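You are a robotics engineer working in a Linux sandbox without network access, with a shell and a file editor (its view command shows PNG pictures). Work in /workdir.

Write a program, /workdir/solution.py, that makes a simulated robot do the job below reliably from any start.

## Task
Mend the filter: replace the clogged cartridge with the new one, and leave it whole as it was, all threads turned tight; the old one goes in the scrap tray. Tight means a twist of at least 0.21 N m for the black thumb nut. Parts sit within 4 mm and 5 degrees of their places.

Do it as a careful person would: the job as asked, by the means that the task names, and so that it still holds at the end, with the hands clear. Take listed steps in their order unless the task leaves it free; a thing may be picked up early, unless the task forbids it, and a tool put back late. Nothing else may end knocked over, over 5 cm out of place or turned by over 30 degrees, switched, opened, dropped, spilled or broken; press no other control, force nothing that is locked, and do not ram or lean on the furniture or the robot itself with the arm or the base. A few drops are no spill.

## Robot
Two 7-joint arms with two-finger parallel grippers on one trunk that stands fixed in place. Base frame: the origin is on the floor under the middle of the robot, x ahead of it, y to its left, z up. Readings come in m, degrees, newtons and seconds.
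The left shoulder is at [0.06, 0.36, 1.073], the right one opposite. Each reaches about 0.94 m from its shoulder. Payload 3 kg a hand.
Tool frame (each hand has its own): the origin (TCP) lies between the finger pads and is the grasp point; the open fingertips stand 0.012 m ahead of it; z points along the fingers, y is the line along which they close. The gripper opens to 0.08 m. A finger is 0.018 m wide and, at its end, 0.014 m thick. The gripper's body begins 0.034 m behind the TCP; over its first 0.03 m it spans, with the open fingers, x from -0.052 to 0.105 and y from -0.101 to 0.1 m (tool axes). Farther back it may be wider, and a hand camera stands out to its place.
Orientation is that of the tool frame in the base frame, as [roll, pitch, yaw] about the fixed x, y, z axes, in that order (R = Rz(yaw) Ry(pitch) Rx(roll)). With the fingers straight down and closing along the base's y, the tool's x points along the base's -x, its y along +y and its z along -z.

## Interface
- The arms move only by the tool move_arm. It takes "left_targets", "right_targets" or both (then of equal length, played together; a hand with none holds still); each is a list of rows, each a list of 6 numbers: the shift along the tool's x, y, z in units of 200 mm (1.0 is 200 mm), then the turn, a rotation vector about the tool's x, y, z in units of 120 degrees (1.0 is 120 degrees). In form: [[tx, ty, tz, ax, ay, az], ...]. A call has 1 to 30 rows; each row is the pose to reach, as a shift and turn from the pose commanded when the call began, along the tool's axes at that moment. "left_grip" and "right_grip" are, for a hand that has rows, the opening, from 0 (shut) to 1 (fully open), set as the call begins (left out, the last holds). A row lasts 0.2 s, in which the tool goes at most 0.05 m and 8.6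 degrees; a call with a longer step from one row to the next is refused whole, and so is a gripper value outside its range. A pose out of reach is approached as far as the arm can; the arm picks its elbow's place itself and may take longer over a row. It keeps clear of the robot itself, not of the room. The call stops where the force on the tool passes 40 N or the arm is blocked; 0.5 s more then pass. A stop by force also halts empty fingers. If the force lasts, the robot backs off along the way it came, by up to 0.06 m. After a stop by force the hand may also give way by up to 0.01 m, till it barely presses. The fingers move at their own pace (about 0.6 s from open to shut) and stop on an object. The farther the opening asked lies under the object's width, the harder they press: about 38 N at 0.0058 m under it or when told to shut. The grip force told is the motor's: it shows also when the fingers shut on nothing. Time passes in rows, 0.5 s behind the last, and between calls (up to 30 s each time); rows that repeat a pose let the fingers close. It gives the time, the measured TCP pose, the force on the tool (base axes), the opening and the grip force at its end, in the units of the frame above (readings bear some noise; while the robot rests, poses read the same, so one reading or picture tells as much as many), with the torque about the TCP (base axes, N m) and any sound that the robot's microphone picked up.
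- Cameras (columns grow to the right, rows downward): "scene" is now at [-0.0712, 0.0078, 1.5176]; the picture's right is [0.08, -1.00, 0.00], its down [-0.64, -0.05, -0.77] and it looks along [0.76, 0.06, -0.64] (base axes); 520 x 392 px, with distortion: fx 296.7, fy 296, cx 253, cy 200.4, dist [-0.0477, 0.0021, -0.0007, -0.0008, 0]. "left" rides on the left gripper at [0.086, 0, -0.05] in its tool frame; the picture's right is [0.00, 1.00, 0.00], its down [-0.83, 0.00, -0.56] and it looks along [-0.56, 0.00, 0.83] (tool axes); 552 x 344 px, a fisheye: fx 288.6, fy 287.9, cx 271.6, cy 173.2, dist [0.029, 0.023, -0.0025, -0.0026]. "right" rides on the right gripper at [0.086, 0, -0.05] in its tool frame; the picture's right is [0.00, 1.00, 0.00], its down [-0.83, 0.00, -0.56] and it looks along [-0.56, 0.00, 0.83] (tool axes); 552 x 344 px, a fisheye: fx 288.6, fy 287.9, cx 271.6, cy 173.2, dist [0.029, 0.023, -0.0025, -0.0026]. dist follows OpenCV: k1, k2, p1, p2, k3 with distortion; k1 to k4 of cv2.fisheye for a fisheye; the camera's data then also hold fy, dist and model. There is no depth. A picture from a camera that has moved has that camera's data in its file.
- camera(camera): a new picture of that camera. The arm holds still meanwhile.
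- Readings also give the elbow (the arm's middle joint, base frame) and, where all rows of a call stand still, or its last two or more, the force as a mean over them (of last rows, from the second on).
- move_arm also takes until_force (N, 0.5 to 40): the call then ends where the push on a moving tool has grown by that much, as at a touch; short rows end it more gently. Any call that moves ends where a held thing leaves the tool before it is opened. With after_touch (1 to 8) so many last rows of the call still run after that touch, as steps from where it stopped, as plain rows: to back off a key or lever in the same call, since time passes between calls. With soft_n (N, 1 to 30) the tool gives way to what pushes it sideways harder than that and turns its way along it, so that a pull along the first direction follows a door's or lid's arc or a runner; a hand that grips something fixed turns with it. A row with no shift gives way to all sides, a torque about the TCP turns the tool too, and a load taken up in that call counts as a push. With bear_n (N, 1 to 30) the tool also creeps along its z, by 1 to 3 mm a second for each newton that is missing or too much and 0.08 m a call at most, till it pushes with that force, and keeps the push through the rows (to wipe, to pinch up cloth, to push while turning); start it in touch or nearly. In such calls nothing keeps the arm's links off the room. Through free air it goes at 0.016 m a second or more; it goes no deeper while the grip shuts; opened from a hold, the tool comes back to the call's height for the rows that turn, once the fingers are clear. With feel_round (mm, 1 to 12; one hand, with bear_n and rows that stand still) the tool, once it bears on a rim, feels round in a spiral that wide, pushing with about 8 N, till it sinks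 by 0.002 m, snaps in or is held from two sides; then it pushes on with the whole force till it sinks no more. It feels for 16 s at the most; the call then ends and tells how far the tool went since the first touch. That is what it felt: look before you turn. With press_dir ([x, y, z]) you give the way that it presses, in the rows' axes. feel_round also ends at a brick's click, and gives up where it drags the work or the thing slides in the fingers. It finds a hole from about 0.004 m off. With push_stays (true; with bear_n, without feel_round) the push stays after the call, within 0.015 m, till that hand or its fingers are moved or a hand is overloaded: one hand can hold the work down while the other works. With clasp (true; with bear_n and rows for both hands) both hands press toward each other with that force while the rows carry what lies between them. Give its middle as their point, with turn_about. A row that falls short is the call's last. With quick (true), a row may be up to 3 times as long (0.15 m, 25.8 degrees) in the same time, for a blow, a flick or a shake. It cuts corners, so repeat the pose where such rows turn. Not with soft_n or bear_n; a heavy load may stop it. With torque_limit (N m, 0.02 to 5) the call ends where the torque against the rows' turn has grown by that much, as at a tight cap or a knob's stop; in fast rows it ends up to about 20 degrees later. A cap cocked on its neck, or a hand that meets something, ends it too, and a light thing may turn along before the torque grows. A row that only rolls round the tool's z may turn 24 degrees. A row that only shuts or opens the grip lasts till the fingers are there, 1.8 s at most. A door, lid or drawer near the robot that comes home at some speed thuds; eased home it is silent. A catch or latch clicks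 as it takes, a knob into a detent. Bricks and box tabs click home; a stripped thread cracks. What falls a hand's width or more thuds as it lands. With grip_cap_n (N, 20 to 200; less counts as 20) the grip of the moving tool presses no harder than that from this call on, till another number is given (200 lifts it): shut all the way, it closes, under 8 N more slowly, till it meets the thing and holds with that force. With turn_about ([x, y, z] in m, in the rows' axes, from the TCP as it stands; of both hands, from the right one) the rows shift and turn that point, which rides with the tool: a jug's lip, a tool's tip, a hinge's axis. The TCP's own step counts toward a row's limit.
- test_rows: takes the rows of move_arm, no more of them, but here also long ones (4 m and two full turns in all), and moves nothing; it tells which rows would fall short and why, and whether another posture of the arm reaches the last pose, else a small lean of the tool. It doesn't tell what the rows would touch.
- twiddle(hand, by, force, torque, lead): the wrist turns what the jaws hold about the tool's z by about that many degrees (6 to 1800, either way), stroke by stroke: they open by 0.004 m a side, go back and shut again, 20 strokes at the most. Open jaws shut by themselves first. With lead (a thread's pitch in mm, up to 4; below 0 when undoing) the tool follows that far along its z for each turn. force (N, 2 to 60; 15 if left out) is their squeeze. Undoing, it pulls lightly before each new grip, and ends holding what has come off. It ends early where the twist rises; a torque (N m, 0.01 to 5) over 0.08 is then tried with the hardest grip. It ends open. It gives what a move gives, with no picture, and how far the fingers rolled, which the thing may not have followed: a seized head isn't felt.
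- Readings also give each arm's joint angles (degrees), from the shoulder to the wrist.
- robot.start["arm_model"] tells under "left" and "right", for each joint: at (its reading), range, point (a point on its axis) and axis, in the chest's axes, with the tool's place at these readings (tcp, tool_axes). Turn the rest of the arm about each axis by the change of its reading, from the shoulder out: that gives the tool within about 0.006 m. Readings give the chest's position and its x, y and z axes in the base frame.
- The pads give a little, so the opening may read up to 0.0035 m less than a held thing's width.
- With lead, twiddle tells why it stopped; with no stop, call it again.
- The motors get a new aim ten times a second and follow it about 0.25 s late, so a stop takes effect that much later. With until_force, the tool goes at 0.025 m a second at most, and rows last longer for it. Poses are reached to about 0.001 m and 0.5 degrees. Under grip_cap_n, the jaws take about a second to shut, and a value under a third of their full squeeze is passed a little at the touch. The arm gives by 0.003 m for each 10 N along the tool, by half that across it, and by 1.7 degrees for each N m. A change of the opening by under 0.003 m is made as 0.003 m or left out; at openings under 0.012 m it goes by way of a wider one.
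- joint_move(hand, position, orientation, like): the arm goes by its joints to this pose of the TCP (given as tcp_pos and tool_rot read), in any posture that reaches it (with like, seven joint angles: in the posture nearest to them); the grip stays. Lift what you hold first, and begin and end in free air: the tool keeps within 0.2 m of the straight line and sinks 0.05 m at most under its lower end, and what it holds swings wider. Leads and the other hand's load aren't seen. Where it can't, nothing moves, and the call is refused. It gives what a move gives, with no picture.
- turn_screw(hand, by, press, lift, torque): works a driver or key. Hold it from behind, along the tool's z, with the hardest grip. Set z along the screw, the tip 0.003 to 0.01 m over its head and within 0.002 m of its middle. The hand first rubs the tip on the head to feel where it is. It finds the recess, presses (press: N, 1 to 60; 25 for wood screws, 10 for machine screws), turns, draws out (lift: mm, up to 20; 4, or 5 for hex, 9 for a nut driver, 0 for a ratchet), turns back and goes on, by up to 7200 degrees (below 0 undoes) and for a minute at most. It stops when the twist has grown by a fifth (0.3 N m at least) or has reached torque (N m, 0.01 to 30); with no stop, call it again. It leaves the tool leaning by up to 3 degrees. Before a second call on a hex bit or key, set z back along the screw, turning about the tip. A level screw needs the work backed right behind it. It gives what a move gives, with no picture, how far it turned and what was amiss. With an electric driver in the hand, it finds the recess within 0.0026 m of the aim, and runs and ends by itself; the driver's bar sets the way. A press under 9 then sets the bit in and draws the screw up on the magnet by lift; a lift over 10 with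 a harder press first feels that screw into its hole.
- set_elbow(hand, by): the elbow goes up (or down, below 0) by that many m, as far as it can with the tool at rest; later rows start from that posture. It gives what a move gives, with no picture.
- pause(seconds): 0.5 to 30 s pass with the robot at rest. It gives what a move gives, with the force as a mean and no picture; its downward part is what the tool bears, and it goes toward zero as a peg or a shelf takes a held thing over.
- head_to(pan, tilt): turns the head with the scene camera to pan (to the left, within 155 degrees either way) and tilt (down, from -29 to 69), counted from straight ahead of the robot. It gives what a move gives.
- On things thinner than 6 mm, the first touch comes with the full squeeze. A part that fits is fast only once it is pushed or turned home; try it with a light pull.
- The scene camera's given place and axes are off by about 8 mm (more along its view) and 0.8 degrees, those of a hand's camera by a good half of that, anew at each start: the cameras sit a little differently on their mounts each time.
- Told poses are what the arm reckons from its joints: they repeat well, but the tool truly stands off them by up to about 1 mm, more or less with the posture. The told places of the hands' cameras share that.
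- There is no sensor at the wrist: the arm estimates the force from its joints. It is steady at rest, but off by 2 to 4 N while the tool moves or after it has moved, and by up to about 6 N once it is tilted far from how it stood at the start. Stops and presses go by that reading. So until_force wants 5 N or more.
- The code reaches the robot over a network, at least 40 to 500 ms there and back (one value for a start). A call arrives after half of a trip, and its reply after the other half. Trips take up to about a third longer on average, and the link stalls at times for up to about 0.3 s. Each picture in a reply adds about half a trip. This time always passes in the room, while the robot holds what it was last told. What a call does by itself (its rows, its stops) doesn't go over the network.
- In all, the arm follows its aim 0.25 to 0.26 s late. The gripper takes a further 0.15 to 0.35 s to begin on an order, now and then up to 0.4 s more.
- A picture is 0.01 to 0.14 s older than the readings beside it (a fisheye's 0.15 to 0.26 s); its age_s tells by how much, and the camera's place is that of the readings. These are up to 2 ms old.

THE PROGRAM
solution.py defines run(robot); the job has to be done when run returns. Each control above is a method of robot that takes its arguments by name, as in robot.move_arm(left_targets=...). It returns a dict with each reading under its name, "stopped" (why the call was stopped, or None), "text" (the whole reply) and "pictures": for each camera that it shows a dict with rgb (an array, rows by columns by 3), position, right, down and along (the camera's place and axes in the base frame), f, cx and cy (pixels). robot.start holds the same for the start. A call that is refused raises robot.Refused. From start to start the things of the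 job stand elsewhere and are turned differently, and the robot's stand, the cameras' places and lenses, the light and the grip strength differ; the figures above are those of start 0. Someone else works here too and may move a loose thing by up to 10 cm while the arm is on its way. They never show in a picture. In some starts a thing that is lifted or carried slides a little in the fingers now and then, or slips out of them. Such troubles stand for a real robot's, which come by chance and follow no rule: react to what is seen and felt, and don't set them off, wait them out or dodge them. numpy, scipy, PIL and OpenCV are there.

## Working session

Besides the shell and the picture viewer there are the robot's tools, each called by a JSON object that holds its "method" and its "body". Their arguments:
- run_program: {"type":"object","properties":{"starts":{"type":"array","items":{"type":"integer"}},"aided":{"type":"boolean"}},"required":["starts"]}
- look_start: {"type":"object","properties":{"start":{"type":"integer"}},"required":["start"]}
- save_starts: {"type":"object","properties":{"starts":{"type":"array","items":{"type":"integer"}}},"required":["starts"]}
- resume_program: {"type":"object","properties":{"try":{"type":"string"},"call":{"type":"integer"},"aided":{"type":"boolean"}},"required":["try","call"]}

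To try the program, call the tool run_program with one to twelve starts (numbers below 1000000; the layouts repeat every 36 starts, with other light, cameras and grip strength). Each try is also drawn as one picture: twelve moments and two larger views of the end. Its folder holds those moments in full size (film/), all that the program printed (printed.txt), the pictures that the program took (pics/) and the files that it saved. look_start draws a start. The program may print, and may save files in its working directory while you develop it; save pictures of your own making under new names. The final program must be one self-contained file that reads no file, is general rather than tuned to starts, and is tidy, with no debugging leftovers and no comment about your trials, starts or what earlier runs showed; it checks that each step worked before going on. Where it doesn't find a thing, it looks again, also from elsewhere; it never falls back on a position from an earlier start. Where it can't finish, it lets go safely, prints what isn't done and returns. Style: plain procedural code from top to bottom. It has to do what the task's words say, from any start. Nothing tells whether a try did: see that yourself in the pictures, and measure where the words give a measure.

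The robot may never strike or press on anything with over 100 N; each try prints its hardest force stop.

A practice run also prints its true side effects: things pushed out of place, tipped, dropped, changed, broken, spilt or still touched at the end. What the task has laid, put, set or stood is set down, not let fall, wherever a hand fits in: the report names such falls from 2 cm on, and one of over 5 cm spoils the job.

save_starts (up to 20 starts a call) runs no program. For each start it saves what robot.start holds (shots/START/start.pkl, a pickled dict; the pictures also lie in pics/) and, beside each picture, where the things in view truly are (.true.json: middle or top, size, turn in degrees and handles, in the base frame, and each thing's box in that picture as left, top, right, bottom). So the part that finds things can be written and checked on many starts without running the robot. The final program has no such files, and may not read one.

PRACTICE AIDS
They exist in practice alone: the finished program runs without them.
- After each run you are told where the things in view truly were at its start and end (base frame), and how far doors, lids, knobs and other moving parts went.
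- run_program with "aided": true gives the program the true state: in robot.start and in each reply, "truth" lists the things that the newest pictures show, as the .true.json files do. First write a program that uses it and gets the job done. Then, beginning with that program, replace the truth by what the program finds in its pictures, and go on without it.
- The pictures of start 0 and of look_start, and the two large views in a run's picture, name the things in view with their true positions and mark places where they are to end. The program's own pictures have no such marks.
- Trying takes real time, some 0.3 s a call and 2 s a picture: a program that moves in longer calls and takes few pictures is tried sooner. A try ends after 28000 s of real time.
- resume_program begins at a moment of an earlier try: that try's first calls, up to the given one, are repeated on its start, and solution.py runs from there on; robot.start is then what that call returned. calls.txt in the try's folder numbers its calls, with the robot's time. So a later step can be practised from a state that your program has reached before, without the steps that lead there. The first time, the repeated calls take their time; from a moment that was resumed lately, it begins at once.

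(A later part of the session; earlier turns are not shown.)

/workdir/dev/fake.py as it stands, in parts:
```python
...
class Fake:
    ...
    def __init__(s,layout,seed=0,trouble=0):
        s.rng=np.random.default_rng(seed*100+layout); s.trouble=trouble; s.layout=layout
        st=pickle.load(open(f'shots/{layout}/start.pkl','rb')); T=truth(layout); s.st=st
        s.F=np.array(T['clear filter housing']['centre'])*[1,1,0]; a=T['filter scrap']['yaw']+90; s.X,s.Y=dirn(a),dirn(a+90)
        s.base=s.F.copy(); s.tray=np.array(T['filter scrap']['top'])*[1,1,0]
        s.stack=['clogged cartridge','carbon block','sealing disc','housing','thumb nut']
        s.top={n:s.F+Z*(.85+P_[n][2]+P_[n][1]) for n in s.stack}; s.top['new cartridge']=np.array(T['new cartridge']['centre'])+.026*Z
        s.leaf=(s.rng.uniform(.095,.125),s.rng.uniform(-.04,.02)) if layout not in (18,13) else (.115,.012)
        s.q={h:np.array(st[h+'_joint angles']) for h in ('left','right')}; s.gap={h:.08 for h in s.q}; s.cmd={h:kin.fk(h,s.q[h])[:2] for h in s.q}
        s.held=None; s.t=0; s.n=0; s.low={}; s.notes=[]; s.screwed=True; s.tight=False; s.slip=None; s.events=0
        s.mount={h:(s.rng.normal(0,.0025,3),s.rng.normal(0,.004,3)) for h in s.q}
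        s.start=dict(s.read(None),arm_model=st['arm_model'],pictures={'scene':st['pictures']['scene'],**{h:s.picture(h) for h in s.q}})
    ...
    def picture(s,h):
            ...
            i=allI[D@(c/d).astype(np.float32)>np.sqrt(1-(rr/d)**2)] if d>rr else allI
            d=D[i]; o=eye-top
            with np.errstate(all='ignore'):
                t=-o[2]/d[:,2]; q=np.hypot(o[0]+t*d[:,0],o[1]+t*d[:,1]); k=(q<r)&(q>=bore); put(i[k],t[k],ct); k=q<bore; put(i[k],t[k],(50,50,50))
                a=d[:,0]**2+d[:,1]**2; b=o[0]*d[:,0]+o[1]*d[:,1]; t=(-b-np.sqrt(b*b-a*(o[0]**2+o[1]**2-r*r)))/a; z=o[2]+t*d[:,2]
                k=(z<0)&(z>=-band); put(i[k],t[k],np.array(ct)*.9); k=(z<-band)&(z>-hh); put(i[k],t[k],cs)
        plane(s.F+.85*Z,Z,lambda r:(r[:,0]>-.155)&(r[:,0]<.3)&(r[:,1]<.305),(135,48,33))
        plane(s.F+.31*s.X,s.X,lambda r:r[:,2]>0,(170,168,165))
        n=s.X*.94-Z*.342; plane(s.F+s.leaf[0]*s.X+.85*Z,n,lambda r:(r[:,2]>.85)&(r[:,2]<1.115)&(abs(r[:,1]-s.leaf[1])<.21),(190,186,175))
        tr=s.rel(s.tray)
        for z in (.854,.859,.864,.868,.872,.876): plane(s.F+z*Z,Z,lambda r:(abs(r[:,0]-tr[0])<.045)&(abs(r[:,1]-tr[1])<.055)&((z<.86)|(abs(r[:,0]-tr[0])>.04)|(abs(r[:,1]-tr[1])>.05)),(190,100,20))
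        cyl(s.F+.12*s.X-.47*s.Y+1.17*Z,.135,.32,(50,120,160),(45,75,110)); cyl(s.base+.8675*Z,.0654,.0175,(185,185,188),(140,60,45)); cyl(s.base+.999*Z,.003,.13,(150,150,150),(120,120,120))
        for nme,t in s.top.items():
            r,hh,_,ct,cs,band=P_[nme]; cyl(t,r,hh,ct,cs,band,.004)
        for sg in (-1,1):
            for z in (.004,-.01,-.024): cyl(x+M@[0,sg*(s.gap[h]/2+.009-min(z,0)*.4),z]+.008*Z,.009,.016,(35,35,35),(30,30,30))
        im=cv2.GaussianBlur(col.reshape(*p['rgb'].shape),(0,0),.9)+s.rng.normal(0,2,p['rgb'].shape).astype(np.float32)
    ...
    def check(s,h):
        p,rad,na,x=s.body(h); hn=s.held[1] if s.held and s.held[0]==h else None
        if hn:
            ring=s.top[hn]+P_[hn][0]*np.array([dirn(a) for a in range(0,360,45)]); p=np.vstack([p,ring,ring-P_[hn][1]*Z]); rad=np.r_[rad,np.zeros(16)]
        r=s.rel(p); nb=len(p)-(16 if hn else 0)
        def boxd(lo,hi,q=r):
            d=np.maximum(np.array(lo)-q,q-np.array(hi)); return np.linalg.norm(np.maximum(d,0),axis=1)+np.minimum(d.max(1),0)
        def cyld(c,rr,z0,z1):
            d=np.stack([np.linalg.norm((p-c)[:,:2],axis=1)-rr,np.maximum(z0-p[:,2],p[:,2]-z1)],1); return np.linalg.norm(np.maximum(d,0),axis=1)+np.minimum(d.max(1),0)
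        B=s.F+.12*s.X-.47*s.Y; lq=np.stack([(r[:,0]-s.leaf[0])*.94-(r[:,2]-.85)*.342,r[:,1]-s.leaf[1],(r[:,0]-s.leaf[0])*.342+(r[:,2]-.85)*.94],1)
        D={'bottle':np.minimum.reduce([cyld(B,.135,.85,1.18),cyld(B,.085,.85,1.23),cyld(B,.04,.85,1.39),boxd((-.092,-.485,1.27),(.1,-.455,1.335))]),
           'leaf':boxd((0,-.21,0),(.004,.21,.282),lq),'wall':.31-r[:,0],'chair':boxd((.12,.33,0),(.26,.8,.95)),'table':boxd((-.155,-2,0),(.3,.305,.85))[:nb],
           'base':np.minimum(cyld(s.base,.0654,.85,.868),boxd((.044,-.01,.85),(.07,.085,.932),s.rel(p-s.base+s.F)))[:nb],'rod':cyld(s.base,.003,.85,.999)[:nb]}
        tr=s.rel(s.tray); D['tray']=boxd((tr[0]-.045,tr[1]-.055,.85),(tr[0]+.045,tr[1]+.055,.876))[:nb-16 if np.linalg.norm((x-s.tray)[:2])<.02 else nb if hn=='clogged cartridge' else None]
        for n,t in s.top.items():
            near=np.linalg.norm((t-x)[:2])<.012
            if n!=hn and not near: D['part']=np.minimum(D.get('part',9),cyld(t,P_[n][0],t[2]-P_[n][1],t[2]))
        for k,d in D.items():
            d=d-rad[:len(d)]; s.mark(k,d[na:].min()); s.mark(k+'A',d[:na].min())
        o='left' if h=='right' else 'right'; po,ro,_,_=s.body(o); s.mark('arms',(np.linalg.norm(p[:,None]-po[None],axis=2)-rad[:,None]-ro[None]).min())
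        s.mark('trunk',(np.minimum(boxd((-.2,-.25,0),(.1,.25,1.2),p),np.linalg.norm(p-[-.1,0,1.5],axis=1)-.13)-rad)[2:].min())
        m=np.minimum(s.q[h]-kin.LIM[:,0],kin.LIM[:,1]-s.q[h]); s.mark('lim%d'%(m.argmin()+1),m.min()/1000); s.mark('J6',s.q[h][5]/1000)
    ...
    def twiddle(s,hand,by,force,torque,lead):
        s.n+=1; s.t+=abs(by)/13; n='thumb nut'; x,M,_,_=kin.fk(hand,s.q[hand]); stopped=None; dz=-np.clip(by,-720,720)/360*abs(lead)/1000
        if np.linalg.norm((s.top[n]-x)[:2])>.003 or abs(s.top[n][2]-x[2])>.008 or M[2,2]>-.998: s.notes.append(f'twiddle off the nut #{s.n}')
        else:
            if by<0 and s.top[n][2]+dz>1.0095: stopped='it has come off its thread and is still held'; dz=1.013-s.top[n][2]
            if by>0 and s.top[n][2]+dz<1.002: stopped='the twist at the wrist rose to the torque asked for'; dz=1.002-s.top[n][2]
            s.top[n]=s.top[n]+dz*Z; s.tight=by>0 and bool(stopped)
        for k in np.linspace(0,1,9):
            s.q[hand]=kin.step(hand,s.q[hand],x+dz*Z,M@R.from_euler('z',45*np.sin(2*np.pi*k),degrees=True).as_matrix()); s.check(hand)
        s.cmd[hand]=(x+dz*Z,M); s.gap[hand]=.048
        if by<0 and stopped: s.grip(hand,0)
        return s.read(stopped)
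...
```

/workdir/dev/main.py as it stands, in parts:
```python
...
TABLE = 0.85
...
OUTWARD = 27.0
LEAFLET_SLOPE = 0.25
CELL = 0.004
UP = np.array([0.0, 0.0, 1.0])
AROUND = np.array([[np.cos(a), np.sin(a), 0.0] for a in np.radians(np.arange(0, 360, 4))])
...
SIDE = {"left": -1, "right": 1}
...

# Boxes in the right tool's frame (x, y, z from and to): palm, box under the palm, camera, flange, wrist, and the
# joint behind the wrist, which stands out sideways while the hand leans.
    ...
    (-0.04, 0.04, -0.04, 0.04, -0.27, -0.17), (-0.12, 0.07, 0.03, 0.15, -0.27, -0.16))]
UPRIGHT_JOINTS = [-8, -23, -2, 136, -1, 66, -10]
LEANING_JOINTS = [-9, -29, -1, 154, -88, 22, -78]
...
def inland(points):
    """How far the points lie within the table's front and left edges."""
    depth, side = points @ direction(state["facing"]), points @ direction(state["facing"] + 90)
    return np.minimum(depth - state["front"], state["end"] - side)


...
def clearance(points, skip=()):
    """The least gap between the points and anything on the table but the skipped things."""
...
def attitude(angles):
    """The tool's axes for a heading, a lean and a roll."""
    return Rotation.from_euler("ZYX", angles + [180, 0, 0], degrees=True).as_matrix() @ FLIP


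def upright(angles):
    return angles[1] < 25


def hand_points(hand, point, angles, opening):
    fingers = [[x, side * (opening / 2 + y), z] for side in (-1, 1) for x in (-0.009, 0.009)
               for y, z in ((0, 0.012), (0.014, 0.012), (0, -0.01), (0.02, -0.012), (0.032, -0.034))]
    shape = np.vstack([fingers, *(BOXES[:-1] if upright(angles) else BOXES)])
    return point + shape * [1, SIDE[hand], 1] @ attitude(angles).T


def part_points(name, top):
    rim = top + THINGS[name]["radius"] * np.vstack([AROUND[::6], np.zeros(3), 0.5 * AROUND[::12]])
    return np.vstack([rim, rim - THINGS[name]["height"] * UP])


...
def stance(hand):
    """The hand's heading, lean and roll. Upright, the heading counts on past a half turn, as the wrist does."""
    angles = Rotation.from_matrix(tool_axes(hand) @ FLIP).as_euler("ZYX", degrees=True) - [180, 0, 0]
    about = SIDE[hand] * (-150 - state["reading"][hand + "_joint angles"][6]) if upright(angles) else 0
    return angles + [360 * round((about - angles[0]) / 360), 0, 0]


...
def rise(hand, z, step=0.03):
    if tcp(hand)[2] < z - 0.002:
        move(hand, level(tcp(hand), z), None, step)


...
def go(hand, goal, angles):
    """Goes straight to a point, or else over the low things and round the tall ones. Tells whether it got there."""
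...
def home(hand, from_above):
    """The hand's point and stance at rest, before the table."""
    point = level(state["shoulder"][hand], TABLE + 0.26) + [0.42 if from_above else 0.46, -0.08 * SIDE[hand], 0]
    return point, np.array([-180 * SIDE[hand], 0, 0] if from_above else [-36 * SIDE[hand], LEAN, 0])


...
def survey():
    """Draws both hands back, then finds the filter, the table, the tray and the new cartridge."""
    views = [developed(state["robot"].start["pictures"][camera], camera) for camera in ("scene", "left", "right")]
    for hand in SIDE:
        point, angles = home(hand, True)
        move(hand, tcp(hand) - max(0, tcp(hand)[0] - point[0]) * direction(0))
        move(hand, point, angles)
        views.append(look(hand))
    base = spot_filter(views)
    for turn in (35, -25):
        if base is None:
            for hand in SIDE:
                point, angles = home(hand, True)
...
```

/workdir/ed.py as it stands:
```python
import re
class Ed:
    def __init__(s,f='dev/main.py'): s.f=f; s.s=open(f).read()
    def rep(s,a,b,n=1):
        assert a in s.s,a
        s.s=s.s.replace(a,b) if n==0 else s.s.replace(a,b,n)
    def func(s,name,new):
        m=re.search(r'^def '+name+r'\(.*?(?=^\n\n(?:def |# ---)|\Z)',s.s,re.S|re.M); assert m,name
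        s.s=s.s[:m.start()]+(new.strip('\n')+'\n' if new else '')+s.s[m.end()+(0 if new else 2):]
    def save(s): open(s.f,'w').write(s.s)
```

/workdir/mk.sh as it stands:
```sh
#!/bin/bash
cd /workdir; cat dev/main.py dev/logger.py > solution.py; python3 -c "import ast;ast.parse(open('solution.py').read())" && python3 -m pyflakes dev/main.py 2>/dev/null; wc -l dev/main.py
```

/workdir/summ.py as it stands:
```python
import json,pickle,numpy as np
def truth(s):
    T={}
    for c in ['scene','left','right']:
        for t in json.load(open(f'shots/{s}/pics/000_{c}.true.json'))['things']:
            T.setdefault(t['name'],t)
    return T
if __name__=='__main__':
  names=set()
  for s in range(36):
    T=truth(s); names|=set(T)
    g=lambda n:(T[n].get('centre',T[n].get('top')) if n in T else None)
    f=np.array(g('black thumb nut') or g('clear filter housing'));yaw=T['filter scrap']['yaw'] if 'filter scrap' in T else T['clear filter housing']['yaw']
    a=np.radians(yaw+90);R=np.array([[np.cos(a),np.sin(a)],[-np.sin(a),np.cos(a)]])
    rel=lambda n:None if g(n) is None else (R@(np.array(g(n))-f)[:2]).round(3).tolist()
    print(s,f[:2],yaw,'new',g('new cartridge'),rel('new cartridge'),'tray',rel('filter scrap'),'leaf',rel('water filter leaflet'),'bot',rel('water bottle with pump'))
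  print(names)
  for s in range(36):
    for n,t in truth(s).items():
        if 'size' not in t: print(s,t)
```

View /workdir/m1.png

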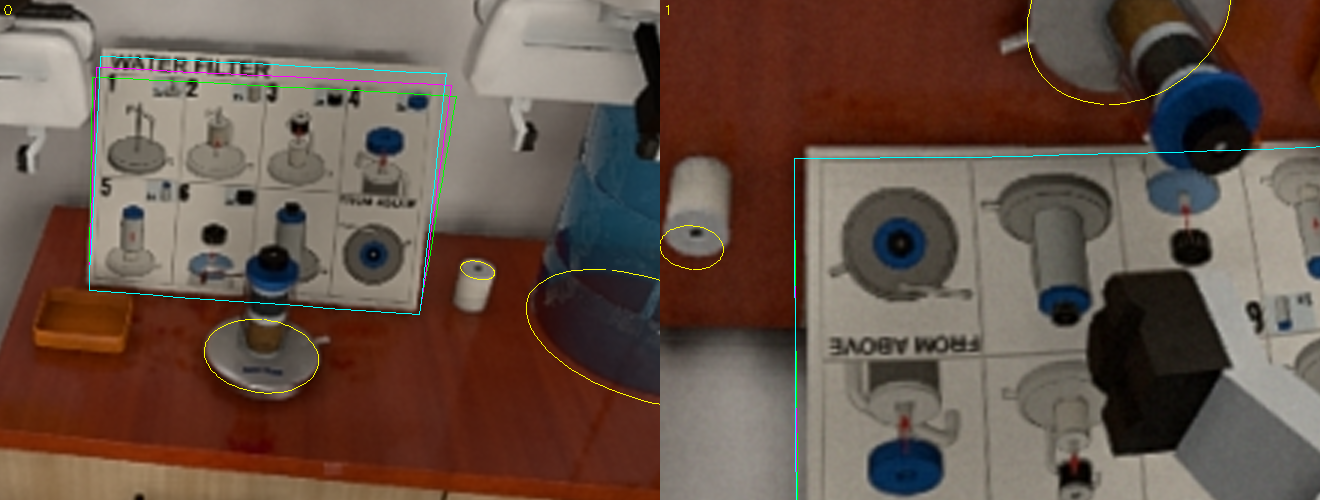

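```bash
cd /workdir; python3 - <<'EOF'
from ed import Ed
e=Ed()
e.rep('LEAFLET_SLOPE = 0.25','LEAFLET_SLOPE = 0.5')
a=e.s.index("# Boxes in the right tool"); b=e.s.index('UPRIGHT_JOINTS')
e.s=e.s[:a]+'''# The hand's shape in the right tool's frame. Boxes (x, y, z from and to): palm, box under the palm, camera, flange,
# and the joint behind the wrist, which stands out sideways while the hand leans.
BOXES = [np.mgrid[x0:x1:4j, y0:y1:10j, z0:z1:4j].reshape(3, -1).T for x0, x1, y0, y1, z0, z1 in (
    (-0.032, 0.032, -0.102, 0.102, -0.105, -0.036), (-0.052, -0.032, -0.03, 0.03, -0.091, -0.046),
    (0.032, 0.111, -0.02, 0.02, -0.089, -0.055), (0.0, 0.06, -0.06, 0.06, -0.15, -0.12),
    (-0.12, 0.07, 0.03, 0.15, -0.27, -0.16))]
WRIST = np.vstack([0.052 * AROUND[::6] - z * UP for z in np.linspace(0.12, 0.29, 8)])
'''+e.s[b:]
e.rep('np.vstack([fingers, *(','np.vstack([fingers, WRIST, *(')
e.rep('''    for hand in SIDE:
        rise(hand, TABLE + 0.26)''','''    for hand in SIDE:
        go(hand, *home(hand, upright(stance(hand))))''')
e.save()
e=Ed('dev/fake.py')
e.rep("n=s.X*.94-Z*.342","n=s.X*.866-Z*.5")
e.rep("(r[:,0]-s.leaf[0])*.94-(r[:,2]-.85)*.342","(r[:,0]-s.leaf[0])*.866-(r[:,2]-.85)*.5")
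e.rep("(r[:,0]-s.leaf[0])*.342+(r[:,2]-.85)*.94","(r[:,0]-s.leaf[0])*.5+(r[:,2]-.85)*.866")
e.rep("(.004,.21,.282)","(.004,.21,.306)")
e.rep("(.115,.012)","(.117,.015)")
e.save()
EOF
export OMP_NUM_THREADS=1 OPENBLAS_NUM_THREADS=1; python3 dev/fake.py 0 0 18 13 15 0 12 29; python3 lg.py f0_start18 f 140 175 | cut -c1-150 | grep -v cam | head -40
```

```text
18 ok  t=937 n=291 bottleA=14#149 | takes 10 searches 1  (48s)
13 ok  t=911 n=272  | takes 9 searches 0  (41s)
15 ok  t=914 n=270  | takes 9 searches 0  (38s)
 0 ok  t=906 n=267 base=6#156 | takes 9 searches 0  (41s)
12 ok  t=925 n=282  | takes 10 searches 0  (37s)
29 ok  t=900 n=266  | takes 9 searches 0  (37s)
  #140 mv R rows=15 t=498 [0.7603 -0.3157 1.1100] h-257.0 l-2.1 gap63.0 F [0,0,0] J [-5,20,11,90,-4,59,83]
  #141 mv R rows=4 t=499 [0.8703 -0.3156 1.1100] h-257.0 l-2.0 gap63.0 F [0,0,0] J [0,53,9,35,-7,80,82]
  #142 mv R rows=6 t=501 [0.8706 -0.3157 0.9370] h-257.0 l-2.1 gap63.0 F [0,0,0] J [-2,52,9,63,-8,54,83]
  #145 mv R rows=1 t=503 [0.8699 -0.3158 0.9370] h-257.0 l-2.0 gap63.0 F [0,0,0] J [-2,52,9,63,-8,54,83]
  #146 mv R rows=2 uf=14 t=505 [0.8698 -0.3159 0.8910] h-257.0 l-2.1 gap63.0 F [0,0,0] J [-2,55,8,64,-9,50,84]
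  #149 mv R rows=1 grip=0.000 t=507 [0.8698 -0.3159 0.8910] h-257.0 l-2.1 gap40.0 F [0,0,0] J [-2,55,8,64,-9,50,84]
 < take True
 > lift
  #150 mv R rows=2 t=508 [0.8698 -0.3159 0.9060] h-257.0 l-2.1 gap40.0 F [0,0,0] J [-2,54,8,64,-8,51,84]
 > park
  = parking_place new [0.6708 -0.2151 0.9020]
  > set_down [0.6708 -0.2151 0.9020]
   #151 mv R rows=1 t=509 [0.8698 -0.3159 0.9213] h-257.0 l-2.1 gap40.0 F [0,0,0] J [-2,53,8,64,-8,52,84]
   #152 mv R rows=4 t=511 [0.7598 -0.3159 0.9212] h-257.0 l-2.1 gap40.0 F [0,0,0] J [-5,31,10,101,-8,36,86]
   #153 mv R rows=15 t=515 [0.6615 -0.2659 0.9213] h-180.5 l-1.1 gap40.0 F [0,0,0] J [-21,23,30,115,-8,43,14]
   #154 mv R rows=15 t=518 [0.5630 -0.2161 0.9213] h-104.0 l0.0 gap40.0 F [0,0,0] J [-31,12,46,132,-14,40,-50]
   #155 mv R rows=4 t=520 [0.6730 -0.2160 0.9212] h-104.0 l0.0 gap40.0 F [0,0,0] J [-22,30,39,108,-24,51,-47]
   #156 mv R rows=2 uf=9 t=522 [0.6731 -0.2160 0.8908] h-104.0 l0.0 gap40.0 F [0,0,0] J [-21,33,37,108,-27,48,-46] STOP:force
   #157 mv R rows=1 grip=0.787 t=523 [0.6731 -0.2160 0.8908] h-104.0 l0.0 gap63.0 F [0,0,0] J [-21,33,37,108,-27,48,-46]
   #158 mv R rows=3 t=524 [0.6731 -0.2160 0.9358] h-104.0 l0.0 gap63.0 F [0,0,0] J [-23,29,40,108,-23,52,-48]
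  < set_down True
 < park True
 > take new right 0.004
  #159 mv R rows=15 t=528 [0.4802 -0.4400 1.1101] h-180.0 l0.0 gap63.0 F [0,0,0] J [-44,-26,29,136,13,68,-22]
  #160 joint_move R position=(0.520,-0.440,1.110) orientation=(180.000,-57.000,-36.000) like=(-9,-29,-1,154) t=531 [0.5201 -0.4399 1.1100] h-36.0 l57.
  #161 mv R rows=1 grip=0.787 t=532 [0.5201 -0.4399 1.1100] h-36.0 l57.0 gap63.0 F [0,0,0] J [-9,-29,-1,154,-88,22,-78]
  #162 mv R rows=11 t=534 [0.6709 -0.2151 0.9370] h-1.7 l57.0 gap63.0 F [0,0,0] J [2,18,10,122,-140,21,-33]
  #165 mv R rows=1 t=536 [0.6733 -0.2155 0.9370] h-1.6 l57.0 gap63.0 F [0,0,0] J [2,18,10,121,-140,21,-34]
  #166 mv R rows=2 uf=14 t=539 [0.6733 -0.2155 0.8910] h-1.7 l57.0 gap63.0 F [0,0,0] J [2,24,12,121,-145,25,-29]
  #169 mv R rows=1 grip=0.000 t=541 [0.6733 -0.2155 0.8910] h-1.7 l57.0 gap40.0 F [0,0,0] J [2,24,12,121,-145,25,-29]
 < take True
 > lift
  #170 mv R rows=2 t=542 [0.6733 -0.2155 0.9060] h-1.7 l57.0 gap40.0 F [0,0,0] J [2,22,11,121,-143,24,-30]
 > thread_on
  > aim_at_rod [-7.7148 57.0000 0.0000]
   #171 mv R rows=8 t=544 [0.6712 -0.0441 1.0520] h-7.7 l57.0 gap40.0 F [0,0,0] J [16,15,15,113,-90,34,-70]
   = fit base [0.7161 -0.0500 0.8675] r65.43
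   #174 mv R rows=4 t=547 [0.7161 -0.0500 1.0519] h-7.7 l57.0 gap40.0 F [0,0,0] J [14,20,14,106,-89,32,-74]
   #175 mv R rows=1 t=548 [0.7161 -0.0501 1.0450] h-7.7 l57.0 gap40.0 F [0,0,0] J [15,21,14,106,-90,32,-73]
  < aim_at_rod True
```

```bash
cd /workdir; python3 - <<'EOF'
from ed import Ed
e=Ed()
e.rep('''            if carried:
                points = np.vstack([points, part_points(carried[1], point + attitude(angles) @ carried[2])])
            gaps.append(clearance(points, {carried[1]} if carried else set()))
''','''            if carried:
                points = np.vstack([points, part_points(carried[1], point + attitude(angles) @ carried[2])])
                gaps.append(min(clearance(points, {carried[1]}), max(0.012, inland(point) - 0.02)))
            else:
                gaps.append(clearance(points))
''')
e.rep('''    """The clearances of the hand and what it carries, step by step along a list of (point, angles)."""''',
'''    """The clearances of the hand and its load along a list of (point, angles). A load off the table counts as near."""''')
e.save()
EOF
./mk.sh; export OMP_NUM_THREADS=1 OPENBLAS_NUM_THREADS=1; (nice python3 dev/fake.py 1 2 > /tmp/fake1.txt 2>&1 &)
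```

```text
964 dev/main.py
```

{"method": "run_program", "body": {"starts": [36,49,54,57,62,64,55,40], "aided": true}}

```text
start 36: the program ran to its end; ended at 2091 s after 436 calls; force stops 0; side effects: none; picture: runs/012_start36/film.png
truly, at the start (base frame, m): new cartridge middle [0.807, -0.16, 0.876], turned -47.0 degrees; black carbon block middle [0.754, -0.024, 0.946], turned -45.0 degrees; blue sealing disc middle [0.754, -0.024, 0.972], turned -45.0 degrees; clear filter housing middle [0.754, -0.024, 0.929], turned -45.0 degrees; black thumb nut middle [0.754, -0.024, 0.993], turned -45.0 degrees; clogged cartridge middle [0.754, -0.024, 0.9], turned -45.0 degrees; filter scrap top [0.627, 0.153, 0.854], turned -45.0 degrees; scrap tray middle [0.627, 0.153, 0.863], turned -45.0 degrees
truly, at the end (base frame, m): new cartridge middle [0.749, -0.024, 0.9], turned -57.0 degrees; black carbon block middle [0.749, -0.025, 0.946], turned -67.0 degrees; blue sealing disc middle [0.749, -0.025, 0.972], turned -67.0 degrees; clear filter housing middle [0.749, -0.026, 0.929], turned -75.0 degrees; black thumb nut middle [0.749, -0.025, 0.993], turned 94.0 degrees; clogged cartridge middle [0.62, 0.158, 0.88], turned -66.0 degrees; filter scrap top [0.627, 0.153, 0.854], turned -45.0 degrees; scrap tray middle [0.627, 0.153, 0.863], turned -45.0 degrees
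truly, parts that move: top beach drawer slides from 0 (shut) to 290 (open) mm: 0 at the start, 0 to 0 on the way, 0 at the end; second beach drawer slides from 0 (shut) to 290 (open) mm: 0 at the start, 0 to 0 on the way, 0 at the end; water bottle pump slides from 0 (shut) to 22 (open) mm: -0 at the start, -0 to -0 on the way, -0 at the end; top table linen drawer slides from 0 (shut) to 290 (open) mm: 0 at the start, 0 to 0 on the way, 0 at the end
The filter is not mended: the thumb nut does not turn down tight on the housing. On the rod: new cartridge, carbon block, sealing disc, housing, thumb nut.

start 49: the program ran to its end; ended at 1731 s after 472 calls; force stops 0; side effects: none; picture: runs/012_start49/film.png
truly, at the start (base frame, m): new cartridge middle [0.795, -0.185, 0.876], turned -42.0 degrees; black carbon block middle [0.716, 0.1, 0.946], turned -90.0 degrees; blue sealing disc middle [0.716, 0.1, 0.972], turned -90.0 degrees; clear filter housing middle [0.716, 0.1, 0.929], turned -90.0 degrees; black thumb nut middle [0.716, 0.1, 0.993], turned -90.0 degrees; clogged cartridge middle [0.716, 0.1, 0.9], turned -90.0 degrees; filter scrap top [0.751, 0.315, 0.854], turned -90.0 degrees
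truly, at the end (base frame, m): new cartridge middle [0.716, 0.1, 0.9], turned -15.0 degrees; black carbon block middle [0.715, 0.099, 0.946], turned -113.0 degrees; clear filter housing middle [0.716, 0.1, 0.929], turned -108.0 degrees; black thumb nut middle [0.715, 0.1, 0.993], turned 25.0 degrees; clogged cartridge middle [0.75, 0.316, 0.88], turned -87.0 degrees; filter scrap top [0.751, 0.315, 0.854], turned -90.0 degrees; water bottle with pump middle [0.798, -0.37, 1.09], turned -90.0 degrees; scrap tray middle [0.751, 0.315, 0.863], turned -90.0 degrees; water bottle pump middle [0.836, -0.37, 1.365], slid to -0.0 (shut 0.0, open 0.022)
truly, parts that move: top beach drawer slides from 0 (shut) to 290 (open) mm: 0 at the start, 0 to 0 on the way, 0 at the end; second beach drawer slides from 0 (shut) to 290 (open) mm: 0 at the start, 0 to 0 on the way, 0 at the end; top table linen drawer slides from 0 (shut) to 290 (open) mm: 0 at the start, 0 to 0 on the way, 0 at the end; second table linen drawer slides from 0 (shut) to 290 (open) mm: 0 at the start, 0 to 0 on the way, 0 at the end; water bottle pump slides from 0 (shut) to 22 (open) mm: -0 at the start, -0 to -0 on the way, -0 at the end
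The filter is not mended: the thumb nut does not turn down tight on the housing. On the rod: new cartridge, carbon block, sealing disc, housing, thumb nut.

start 54: the program ran to its end; ended at 659 s after 247 calls; force stops 8, the hardest at 40 N; side effects: none; picture: runs/012_start54/film.png
truly, at the start (base frame, m): new cartridge middle [0.87, -0.316, 0.876], turned 158.0 degrees; black carbon block middle [0.716, -0.05, 0.946], turned -90.0 degrees; blue sealing disc middle [0.716, -0.05, 0.972], turned -90.0 degrees; clear filter housing middle [0.716, -0.05, 0.929], turned -90.0 degrees; black thumb nut middle [0.716, -0.05, 0.993], turned -90.0 degrees; clogged cartridge middle [0.716, -0.05, 0.9], turned -90.0 degrees; filter scrap top [0.751, 0.165, 0.854], turned -90.0 degrees; water bottle with pump middle [0.798, -0.52, 1.09], turned -90.0 degrees; scrap tray middle [0.751, 0.165, 0.863], turned -90.0 degrees; water filter base middle [0.716, -0.05, 0.925], turned -90.0 degrees
truly, at the end (base frame, m): new cartridge middle [0.87, -0.316, 0.876], turned 158.0 degrees; black carbon block middle [0.611, -0.02, 0.87], turned -81.0 degrees; blue sealing disc middle [0.642, 0.055, 0.856], turned -98.0 degrees; clear filter housing middle [0.731, -0.186, 0.905], turned -89.0 degrees; black thumb nut middle [0.655, -0.17, 0.859], turned -115.0 degrees; clogged cartridge middle [0.75, 0.166, 0.88], turned -68.0 degrees; filter scrap top [0.751, 0.165, 0.854], turned -90.0 degrees; water bottle with pump middle [0.798, -0.52, 1.09], turned -90.0 degrees; scrap tray middle [0.751, 0.165, 0.863], turned -90.0 degrees; water bottle pump middle [0.836, -0.52, 1.365], slid to -0.0 (shut 0.0, open 0.022)
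truly, parts that move: top beach drawer slides from 0 (shut) to 290 (open) mm: 0 at the start, 0 to 0 on the way, 0 at the end; top table linen drawer slides from 0 (shut) to 290 (open) mm: 0 at the start, 0 to 0 on the way, 0 at the end; second beach drawer slides from 0 (shut) to 290 (open) mm: 0 at the start, 0 to 0 on the way, 0 at the end; water bottle pump slides from 0 (shut) to 22 (open) mm: -0 at the start, -0 to -0 on the way, -0 at the end
The filter is not mended: the new cartridge could not be brought to its place. On the rod: nothing.

start 57: the program ran to its end; ended at 434 s after 128 calls; force stops 0; side effects: none; picture: runs/012_start57/film.png
truly, at the start (base frame, m): new cartridge middle [0.679, -0.188, 0.876], turned -44.0 degrees; black carbon block middle [0.716, -0.05, 0.946], turned -90.0 degrees; blue sealing disc middle [0.716, -0.05, 0.972], turned -90.0 degrees; clear filter housing middle [0.716, -0.05, 0.929], turned -90.0 degrees; black thumb nut middle [0.716, -0.05, 0.993], turned -90.0 degrees; clogged cartridge middle [0.716, -0.05, 0.9], turned -90.0 degrees; filter scrap top [0.751, 0.165, 0.854], turned -90.0 degrees; water bottle with pump middle [0.798, -0.52, 1.09], turned -90.0 degrees; scrap tray middle [0.751, 0.165, 0.863], turned -90.0 degrees; water filter base middle [0.716, -0.05, 0.925], turned -90.0 degrees
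truly, at the end (base frame, m): new cartridge middle [0.679, -0.188, 0.876], turned -44.0 degrees; black carbon block middle [0.716, -0.05, 0.946], turned -90.0 degrees; blue sealing disc middle [0.716, -0.05, 0.972], turned -90.0 degrees; clear filter housing middle [0.716, -0.05, 0.929], turned -90.0 degrees; black thumb nut middle [0.611, -0.096, 0.859], turned 174.0 degrees; clogged cartridge middle [0.716, -0.05, 0.9], turned -90.0 degrees; filter scrap top [0.751, 0.165, 0.854], turned -90.0 degrees; water bottle with pump middle [0.798, -0.52, 1.09], turned -90.0 degrees; water bottle pump middle [0.836, -0.52, 1.365], slid to -0.0 (shut 0.0, open 0.022); scrap tray middle [0.751, 0.165, 0.863], turned -90.0 degrees
truly, parts that move: top beach drawer slides from 0 (shut) to 290 (open) mm: 0 at the start, 0 to 0 on the way, 0 at the end; second beach drawer slides from 0 (shut) to 290 (open) mm: 0 at the start, 0 to 0 on the way, 0 at the end; water bottle pump slides from 0 (shut) to 22 (open) mm: -0 at the start, -0 to -0 on the way, -0 at the end
The filter is not mended: the housing could not be brought to its place. On the rod: clogged cartridge, carbon block, sealing disc, housing.

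start 62: the program ran to its end; ended at 947 s after 292 calls; force stops 0; side effects: none; picture: runs/012_start62/film.png
truly, at the start (base frame, m): new cartridge middle [0.753, -0.19, 0.876], turned 119.0 degrees; black carbon block middle [0.716, -0.05, 0.946], turned -90.0 degrees; blue sealing disc middle [0.716, -0.05, 0.972], turned -90.0 degrees; clear filter housing middle [0.716, -0.05, 0.929], turned -90.0 degrees; black thumb nut middle [0.716, -0.05, 0.993], turned -90.0 degrees; clogged cartridge middle [0.716, -0.05, 0.9], turned -90.0 degrees; filter scrap top [0.751, 0.165, 0.854], turned -90.0 degrees; scrap tray middle [0.751, 0.165, 0.863], turned -90.0 degrees; water bottle with pump middle [0.798, -0.52, 1.09], turned -90.0 degrees
truly, at the end (base frame, m): new cartridge middle [0.716, -0.05, 0.9], turned 118.0 degrees; black carbon block middle [0.716, -0.05, 0.946], turned -95.0 degrees; blue sealing disc middle [0.716, -0.049, 0.972], turned -95.0 degrees; clear filter housing middle [0.715, -0.05, 0.929], turned -91.0 degrees; black thumb nut middle [0.715, -0.05, 0.993], turned 155.0 degrees; clogged cartridge middle [0.749, 0.165, 0.88], turned -68.0 degrees; filter scrap top [0.751, 0.165, 0.854], turned -90.0 degrees; water bottle with pump middle [0.798, -0.52, 1.09], turned -90.0 degrees; scrap tray middle [0.751, 0.165, 0.863], turned -90.0 degrees; water bottle pump middle [0.836, -0.52, 1.365], slid to -0.0 (shut 0.0, open 0.022)
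truly, parts that move: top beach drawer slides from 0 (shut) to 290 (open) mm: 0 at the start, 0 to 0 on the way, 0 at the end; top table linen drawer slides from 0 (shut) to 290 (open) mm: 0 at the start, 0 to 0 on the way, 0 at the end; second beach drawer slides from 0 (shut) to 290 (open) mm: 0 at the start, 0 to 0 on the way, 0 at the end; water bottle pump slides from 0 (shut) to 22 (open) mm: -0 at the start, -0 to -0 on the way, -0 at the end
The filter is mended.

start 64: the program ran to its end; ended at 1674 s after 472 calls; force stops 0; side effects: none; picture: runs/012_start64/film.png
truly, at the start (base frame, m): new cartridge middle [0.782, -0.143, 0.876], turned -158.0 degrees; black carbon block middle [0.716, 0.05, 0.946], turned -90.0 degrees; blue sealing disc middle [0.716, 0.05, 0.972], turned -90.0 degrees; clear filter housing middle [0.716, 0.05, 0.929], turned -90.0 degrees; black thumb nut middle [0.716, 0.05, 0.993], turned -90.0 degrees; clogged cartridge middle [0.716, 0.05, 0.9], turned -90.0 degrees; filter scrap top [0.751, 0.265, 0.854], turned -90.0 degrees; water bottle with pump middle [0.798, -0.42, 1.09], turned -90.0 degrees; scrap tray middle [0.751, 0.265, 0.863], turned -90.0 degrees
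truly, at the end (base frame, m): new cartridge middle [0.714, 0.049, 0.9], turned -130.0 degrees; black carbon block middle [0.713, 0.049, 0.946], turned -94.0 degrees; blue sealing disc middle [0.713, 0.049, 0.972], turned -89.0 degrees; clear filter housing middle [0.713, 0.05, 0.929], turned -102.0 degrees; black thumb nut middle [0.713, 0.05, 0.993], turned -36.0 degrees; clogged cartridge middle [0.75, 0.265, 0.88], turned -88.0 degrees; filter scrap top [0.751, 0.265, 0.854], turned -90.0 degrees; water bottle with pump middle [0.798, -0.42, 1.09], turned -90.0 degrees; water bottle pump middle [0.836, -0.42, 1.365], slid to -0.0 (shut 0.0, open 0.022); scrap tray middle [0.751, 0.265, 0.863], turned -90.0 degrees
truly, parts that move: top beach drawer slides from 0 (shut) to 290 (open) mm: 0 at the start, 0 to 0 on the way, 0 at the end; second beach drawer slides from 0 (shut) to 290 (open) mm: 0 at the start, 0 to 0 on the way, 0 at the end; top table linen drawer slides from 0 (shut) to 290 (open) mm: 0 at the start, 0 to 0 on the way, 0 at the end; second table linen drawer slides from 0 (shut) to 290 (open) mm: 0 at the start, 0 to 0 on the way, 0 at the end; water bottle pump slides from 0 (shut) to 22 (open) mm: -0 at the start, -0 to -0 on the way, -0 at the end
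The filter is mended.

start 55: the program ran to its end; ended at 2103 s after 449 calls; force stops 0; side effects: none; picture: runs/012_start55/film.png
truly, at the start (base frame, m): new cartridge middle [0.747, -0.201, 0.876], turned -135.0 degrees; black carbon block middle [0.716, 0.0, 0.946], turned -90.0 degrees; blue sealing disc middle [0.716, 0.0, 0.972], turned -90.0 degrees; clear filter housing middle [0.716, 0.0, 0.929], turned -90.0 degrees; black thumb nut middle [0.716, 0.0, 0.993], turned -90.0 degrees; clogged cartridge middle [0.716, 0.0, 0.9], turned -90.0 degrees; filter scrap top [0.751, 0.215, 0.854], turned -90.0 degrees; water filter base middle [0.716, 0.0, 0.925], turned -90.0 degrees; scrap tray middle [0.751, 0.215, 0.863], turned -90.0 degrees; water bottle with pump middle [0.798, -0.47, 1.09], turned -90.0 degrees
truly, at the end (base frame, m): new cartridge middle [0.718, 0.002, 0.9], turned -115.0 degrees; black carbon block middle [0.717, 0.002, 0.946], turned -88.0 degrees; clear filter housing middle [0.717, 0.001, 0.929], turned -101.0 degrees; black thumb nut middle [0.717, 0.002, 0.993], turned -54.0 degrees; clogged cartridge middle [0.748, 0.229, 0.88], turned -70.0 degrees; filter scrap top [0.751, 0.215, 0.854], turned -90.0 degrees; water bottle with pump middle [0.798, -0.47, 1.09], turned -90.0 degrees; water bottle pump middle [0.836, -0.47, 1.365], slid to -0.0 (shut 0.0, open 0.022); scrap tray middle [0.751, 0.215, 0.863], turned -90.0 degrees
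truly, parts that move: water bottle pump slides from 0 (shut) to 22 (open) mm: -0 at the start, -0 to -0 on the way, -0 at the end; top beach drawer slides from 0 (shut) to 290 (open) mm: 0 at the start, 0 to 0 on the way, 0 at the end; second beach drawer slides from 0 (shut) to 290 (open) mm: 0 at the start, 0 to 0 on the way, 0 at the end; top table linen drawer slides from 0 (shut) to 290 (open) mm: 0 at the start, 0 to 0 on the way, 0 at the end; second table linen drawer slides from 0 (shut) to 290 (open) mm: 0 at the start, 0 to 0 on the way, 0 at the end
The housing slipped out of the fingers.
The filter is not mended: the thumb nut does not turn down tight on the housing. On the rod: new cartridge, carbon block, sealing disc, housing, thumb nut.

start 40: the program ran to its end; ended at 1530 s after 407 calls; force stops 0; side effects: none; picture: runs/012_start40/film.png
truly, at the start (base frame, m): new cartridge middle [0.639, -0.256, 0.876], turned 155.0 degrees; black carbon block middle [0.716, -0.05, 0.946], turned -90.0 degrees; blue sealing disc middle [0.716, -0.05, 0.972], turned -90.0 degrees; clear filter housing middle [0.716, -0.05, 0.929], turned -90.0 degrees; black thumb nut middle [0.716, -0.05, 0.993], turned -90.0 degrees; clogged cartridge middle [0.716, -0.05, 0.9], turned -90.0 degrees; filter scrap top [0.751, 0.165, 0.854], turned -90.0 degrees; scrap tray middle [0.751, 0.165, 0.863], turned -90.0 degrees; water filter base middle [0.716, -0.05, 0.925], turned -90.0 degrees
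truly, at the end (base frame, m): new cartridge middle [0.712, -0.042, 0.9], turned 147.0 degrees; black carbon block middle [0.712, -0.043, 0.946], turned -106.0 degrees; blue sealing disc middle [0.711, -0.043, 0.972], turned -98.0 degrees; clear filter housing middle [0.711, -0.042, 0.929], turned -106.0 degrees; black thumb nut middle [0.711, -0.043, 0.993], turned 140.0 degrees; clogged cartridge middle [0.749, 0.166, 0.88], turned -74.0 degrees; filter scrap top [0.751, 0.165, 0.854], turned -90.0 degrees; water bottle with pump middle [0.798, -0.52, 1.09], turned -90.0 degrees; scrap tray middle [0.751, 0.165, 0.863], turned -90.0 degrees; water bottle pump middle [0.836, -0.52, 1.365], slid to -0.0 (shut 0.0, open 0.022)
truly, parts that move: top beach drawer slides from 0 (shut) to 290 (open) mm: 0 at the start, 0 to 0 on the way, 0 at the end; top table linen drawer slides from 0 (shut) to 290 (open) mm: 0 at the start, 0 to 0 on the way, 0 at the end; second beach drawer slides from 0 (shut) to 290 (open) mm: 0 at the start, 0 to 0 on the way, 0 at the end; water bottle pump slides from 0 (shut) to 22 (open) mm: -0 at the start, -0 to -0 on the way, -0 at the end
The filter is mended.
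```

```bash
cd /workdir; for s in 36 49 55 64 40 62; do echo "== $s"; grep -h "twiddle.*torque=0.4" runs/012_start$s/log.txt | sed -E 's/twiddle (.) by=([0-9]+) force=20 torque=0.400 lead=1.250/\1 \2/; s/ F \[[^]]*\] J \[[^]]*\]//; s/the twist at the wrist rose to the torque asked for/TORQUE/; s/fingers rolled/roll/; s/ l-?[0-9.]+ gap[0-9.]+//' | cut -c1-150 | head -11; done
```

```text
== 36
 #278 R 720 t=704 [0.7534 -0.0236 1.0048] h-90.3  roll: 720.0
 #279 R 720 t=758 [0.7535 -0.0238 1.0026] h-91.2  roll: 720.0
 #280 R 720 t=812 [0.7533 -0.0238 1.0004] h-92.0  roll: 720.0
 #281 R 720 t=869 [0.7528 -0.0240 1.0008] h-68.8 STOP:TORQUE roll: 512.0
 #282 R 60 t=878 [0.7518 -0.0247 1.0009] h-128.8  roll: 60.0
 #283 R 720 t=934 [0.7526 -0.0237 1.0008] h-170.4 STOP:TORQUE roll: 582.0
 #284 R 60 t=943 [0.7528 -0.0237 1.0006] h-230.5  roll: 60.0
 #285 R 720 t=1002 [0.7507 -0.0227 1.0050] h-228.8  roll: 720.0
 #286 R 720 t=1068 [0.7521 -0.0243 1.0035] h3.9 STOP:TORQUE roll: 486.0
 #287 R 60 t=1076 [0.7522 -0.0241 1.0033] h-56.0  roll: 60.0
 #424 R 720 t=1598 [0.7508 -0.0260 1.0055] h-90.6  roll: 720.0
== 49
 #300 L 720 t=695 [0.7159 0.1015 1.0039] h89.0  roll: 720.0
 #301 L 720 t=750 [0.7161 0.1018 1.0014] h88.8  roll: 720.0
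 #302 L 720 t=806 [0.7159 0.1015 0.9984] h88.7  roll: 720.0
 #303 L 720 t=855 [0.7163 0.1005 0.9976] h111.5 STOP:TORQUE roll: 268.0
 #304 L 60 t=863 [0.7153 0.1004 0.9976] h51.6  roll: 60.0
 #305 L 720 t=924 [0.7150 0.1008 1.0009] h-47.8  roll: 641.0
 #306 L 720 t=989 [0.7157 0.1016 1.0026] h216.5 STOP:TORQUE roll: 448.0
 #307 L 60 t=998 [0.7148 0.1017 1.0024] h156.6  roll: 60.0
 #308 L 720 t=1011 [0.7145 0.1019 1.0024] h150.9 STOP:TORQUE roll: 2.0
 #309 L 60 t=1019 [0.7152 0.1025 1.0024] h90.8  roll: 60.0
 #463 L 720 t=1546 [0.7148 0.1008 1.0049] h89.6  roll: 720.0
== 55
 #309 L 720 t=761 [0.7159 -0.0000 1.0041] h89.5  roll: 720.0
 #310 L 720 t=815 [0.7160 -0.0000 1.0018] h88.9  roll: 720.0
 #311 L 720 t=869 [0.7160 0.0001 1.0006] h88.2  roll: 720.0
 #312 L 720 t=930 [0.7157 0.0002 1.0028] h89.6  roll: 720.0
 #313 L 720 t=990 [0.7159 0.0009 1.0032] h90.6  roll: 720.0
 #314 L 720 t=1032 [0.7158 0.0004 1.0044] h125.5 STOP:TORQUE roll: 324.0
 #315 L 60 t=1040 [0.7160 0.0004 1.0043] h65.5  roll: 60.0
 #316 L 720 t=1109 [0.7152 0.0005 1.0051] h67.9  roll: 540.0
 #317 L 720 t=1157 [0.7186 0.0002 1.0058] h175.3 STOP:TORQUE roll: 190.0
 #318 L 60 t=1165 [0.7179 -0.0018 1.0062] h115.4  roll: 60.0
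 #436 L 720 t=1672 [0.7163 0.0021 1.0042] h89.2  roll: 720.0
== 64
 #297 L 720 t=718 [0.7161 0.0498 1.0054] h89.8  roll: 720.0
 #298 L 720 t=773 [0.7160 0.0504 1.0033] h89.6  roll: 720.0
 #299 L 720 t=828 [0.7160 0.0496 1.0007] h89.2  roll: 720.0
 #300 L 720 t=842 [0.7159 0.0497 1.0005] h62.6 STOP:TORQUE roll: 11.0
 #301 L 60 t=860 [0.7147 0.0500 1.0004] h2.6  roll: 60.0
 #302 L 720 t=928 [0.7138 0.0498 1.0033] h110.2 STOP:TORQUE roll: 673.0
 #303 L 60 t=936 [0.7137 0.0495 1.0035] h50.1  roll: 60.0
 #304 L 720 t=967 [0.7154 0.0489 1.0048] h-9.7 STOP:TORQUE roll: 240.0
 #305 L 60 t=997 [0.7133 0.0492 1.0051] h2.5 STOP:TORQUE roll: 41.0
 #464 L 720 t=1532 [0.7130 0.0499 1.0044] h89.3  roll: 720.0
 #465 L 720 t=1585 [0.7128 0.0492 1.0023] h89.3  roll: 720.0
== 40
 #277 R 720 t=720 [0.7162 -0.0507 1.0052] h-90.4  roll: 720.0
 #278 R 720 t=775 [0.7161 -0.0506 1.0026] h-91.0  roll: 720.0
 #279 R 720 t=831 [0.7162 -0.0508 1.0013] h-91.5  roll: 720.0
 #280 R 720 t=894 [0.7041 -0.0683 1.0017] h-85.6 STOP:the grip shut on nothing roll: 396.0
 #281 R 720 t=896 [0.7041 -0.0683 1.0017] h-85.6 STOP:the jaws are shut, and hold nothing roll: 0.0
 #282 R 720 t=899 [0.7040 -0.0683 1.0017] h-85.6 STOP:the jaws are shut, and hold nothing roll: 0.0
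 #283 R 720 t=901 [0.7040 -0.0683 1.0017] h-85.6 STOP:the jaws are shut, and hold nothing roll: 0.0
 #284 R 720 t=903 [0.7040 -0.0683 1.0017] h-85.6 STOP:the jaws are shut, and hold nothing roll: 0.0
 #285 R 720 t=905 [0.7040 -0.0683 1.0017] h-85.6 STOP:the jaws are shut, and hold nothing roll: 0.0
 #286 R 720 t=907 [0.7040 -0.0683 1.0017] h-85.6 STOP:the jaws are shut, and hold nothing roll: 0.0
 #399 R 720 t=1354 [0.7116 -0.0435 1.0051] h-90.6  roll: 720.0
== 62
 #283 R 720 t=717 [0.7153 -0.0490 1.0033] h-90.7  roll: 720.0
 #284 R 720 t=772 [0.7153 -0.0493 0.9998] h-91.8  roll: 720.0
 #285 R 720 t=827 [0.7151 -0.0499 0.9978] h-93.0  roll: 720.0
 #286 R 720 t=877 [0.7147 -0.0488 0.9978] h21.9 STOP:TORQUE roll: 298.0
 #287 R 60 t=886 [0.7149 -0.0486 0.9977] h-38.1  roll: 60.0
 #288 R 720 t=926 [0.7149 -0.0499 0.9977] h-80.4 STOP:TORQUE roll: 224.0
 #289 R 60 t=940 [0.7148 -0.0495 0.9979] h-100.4 STOP:TORQUE roll: 21.0
```

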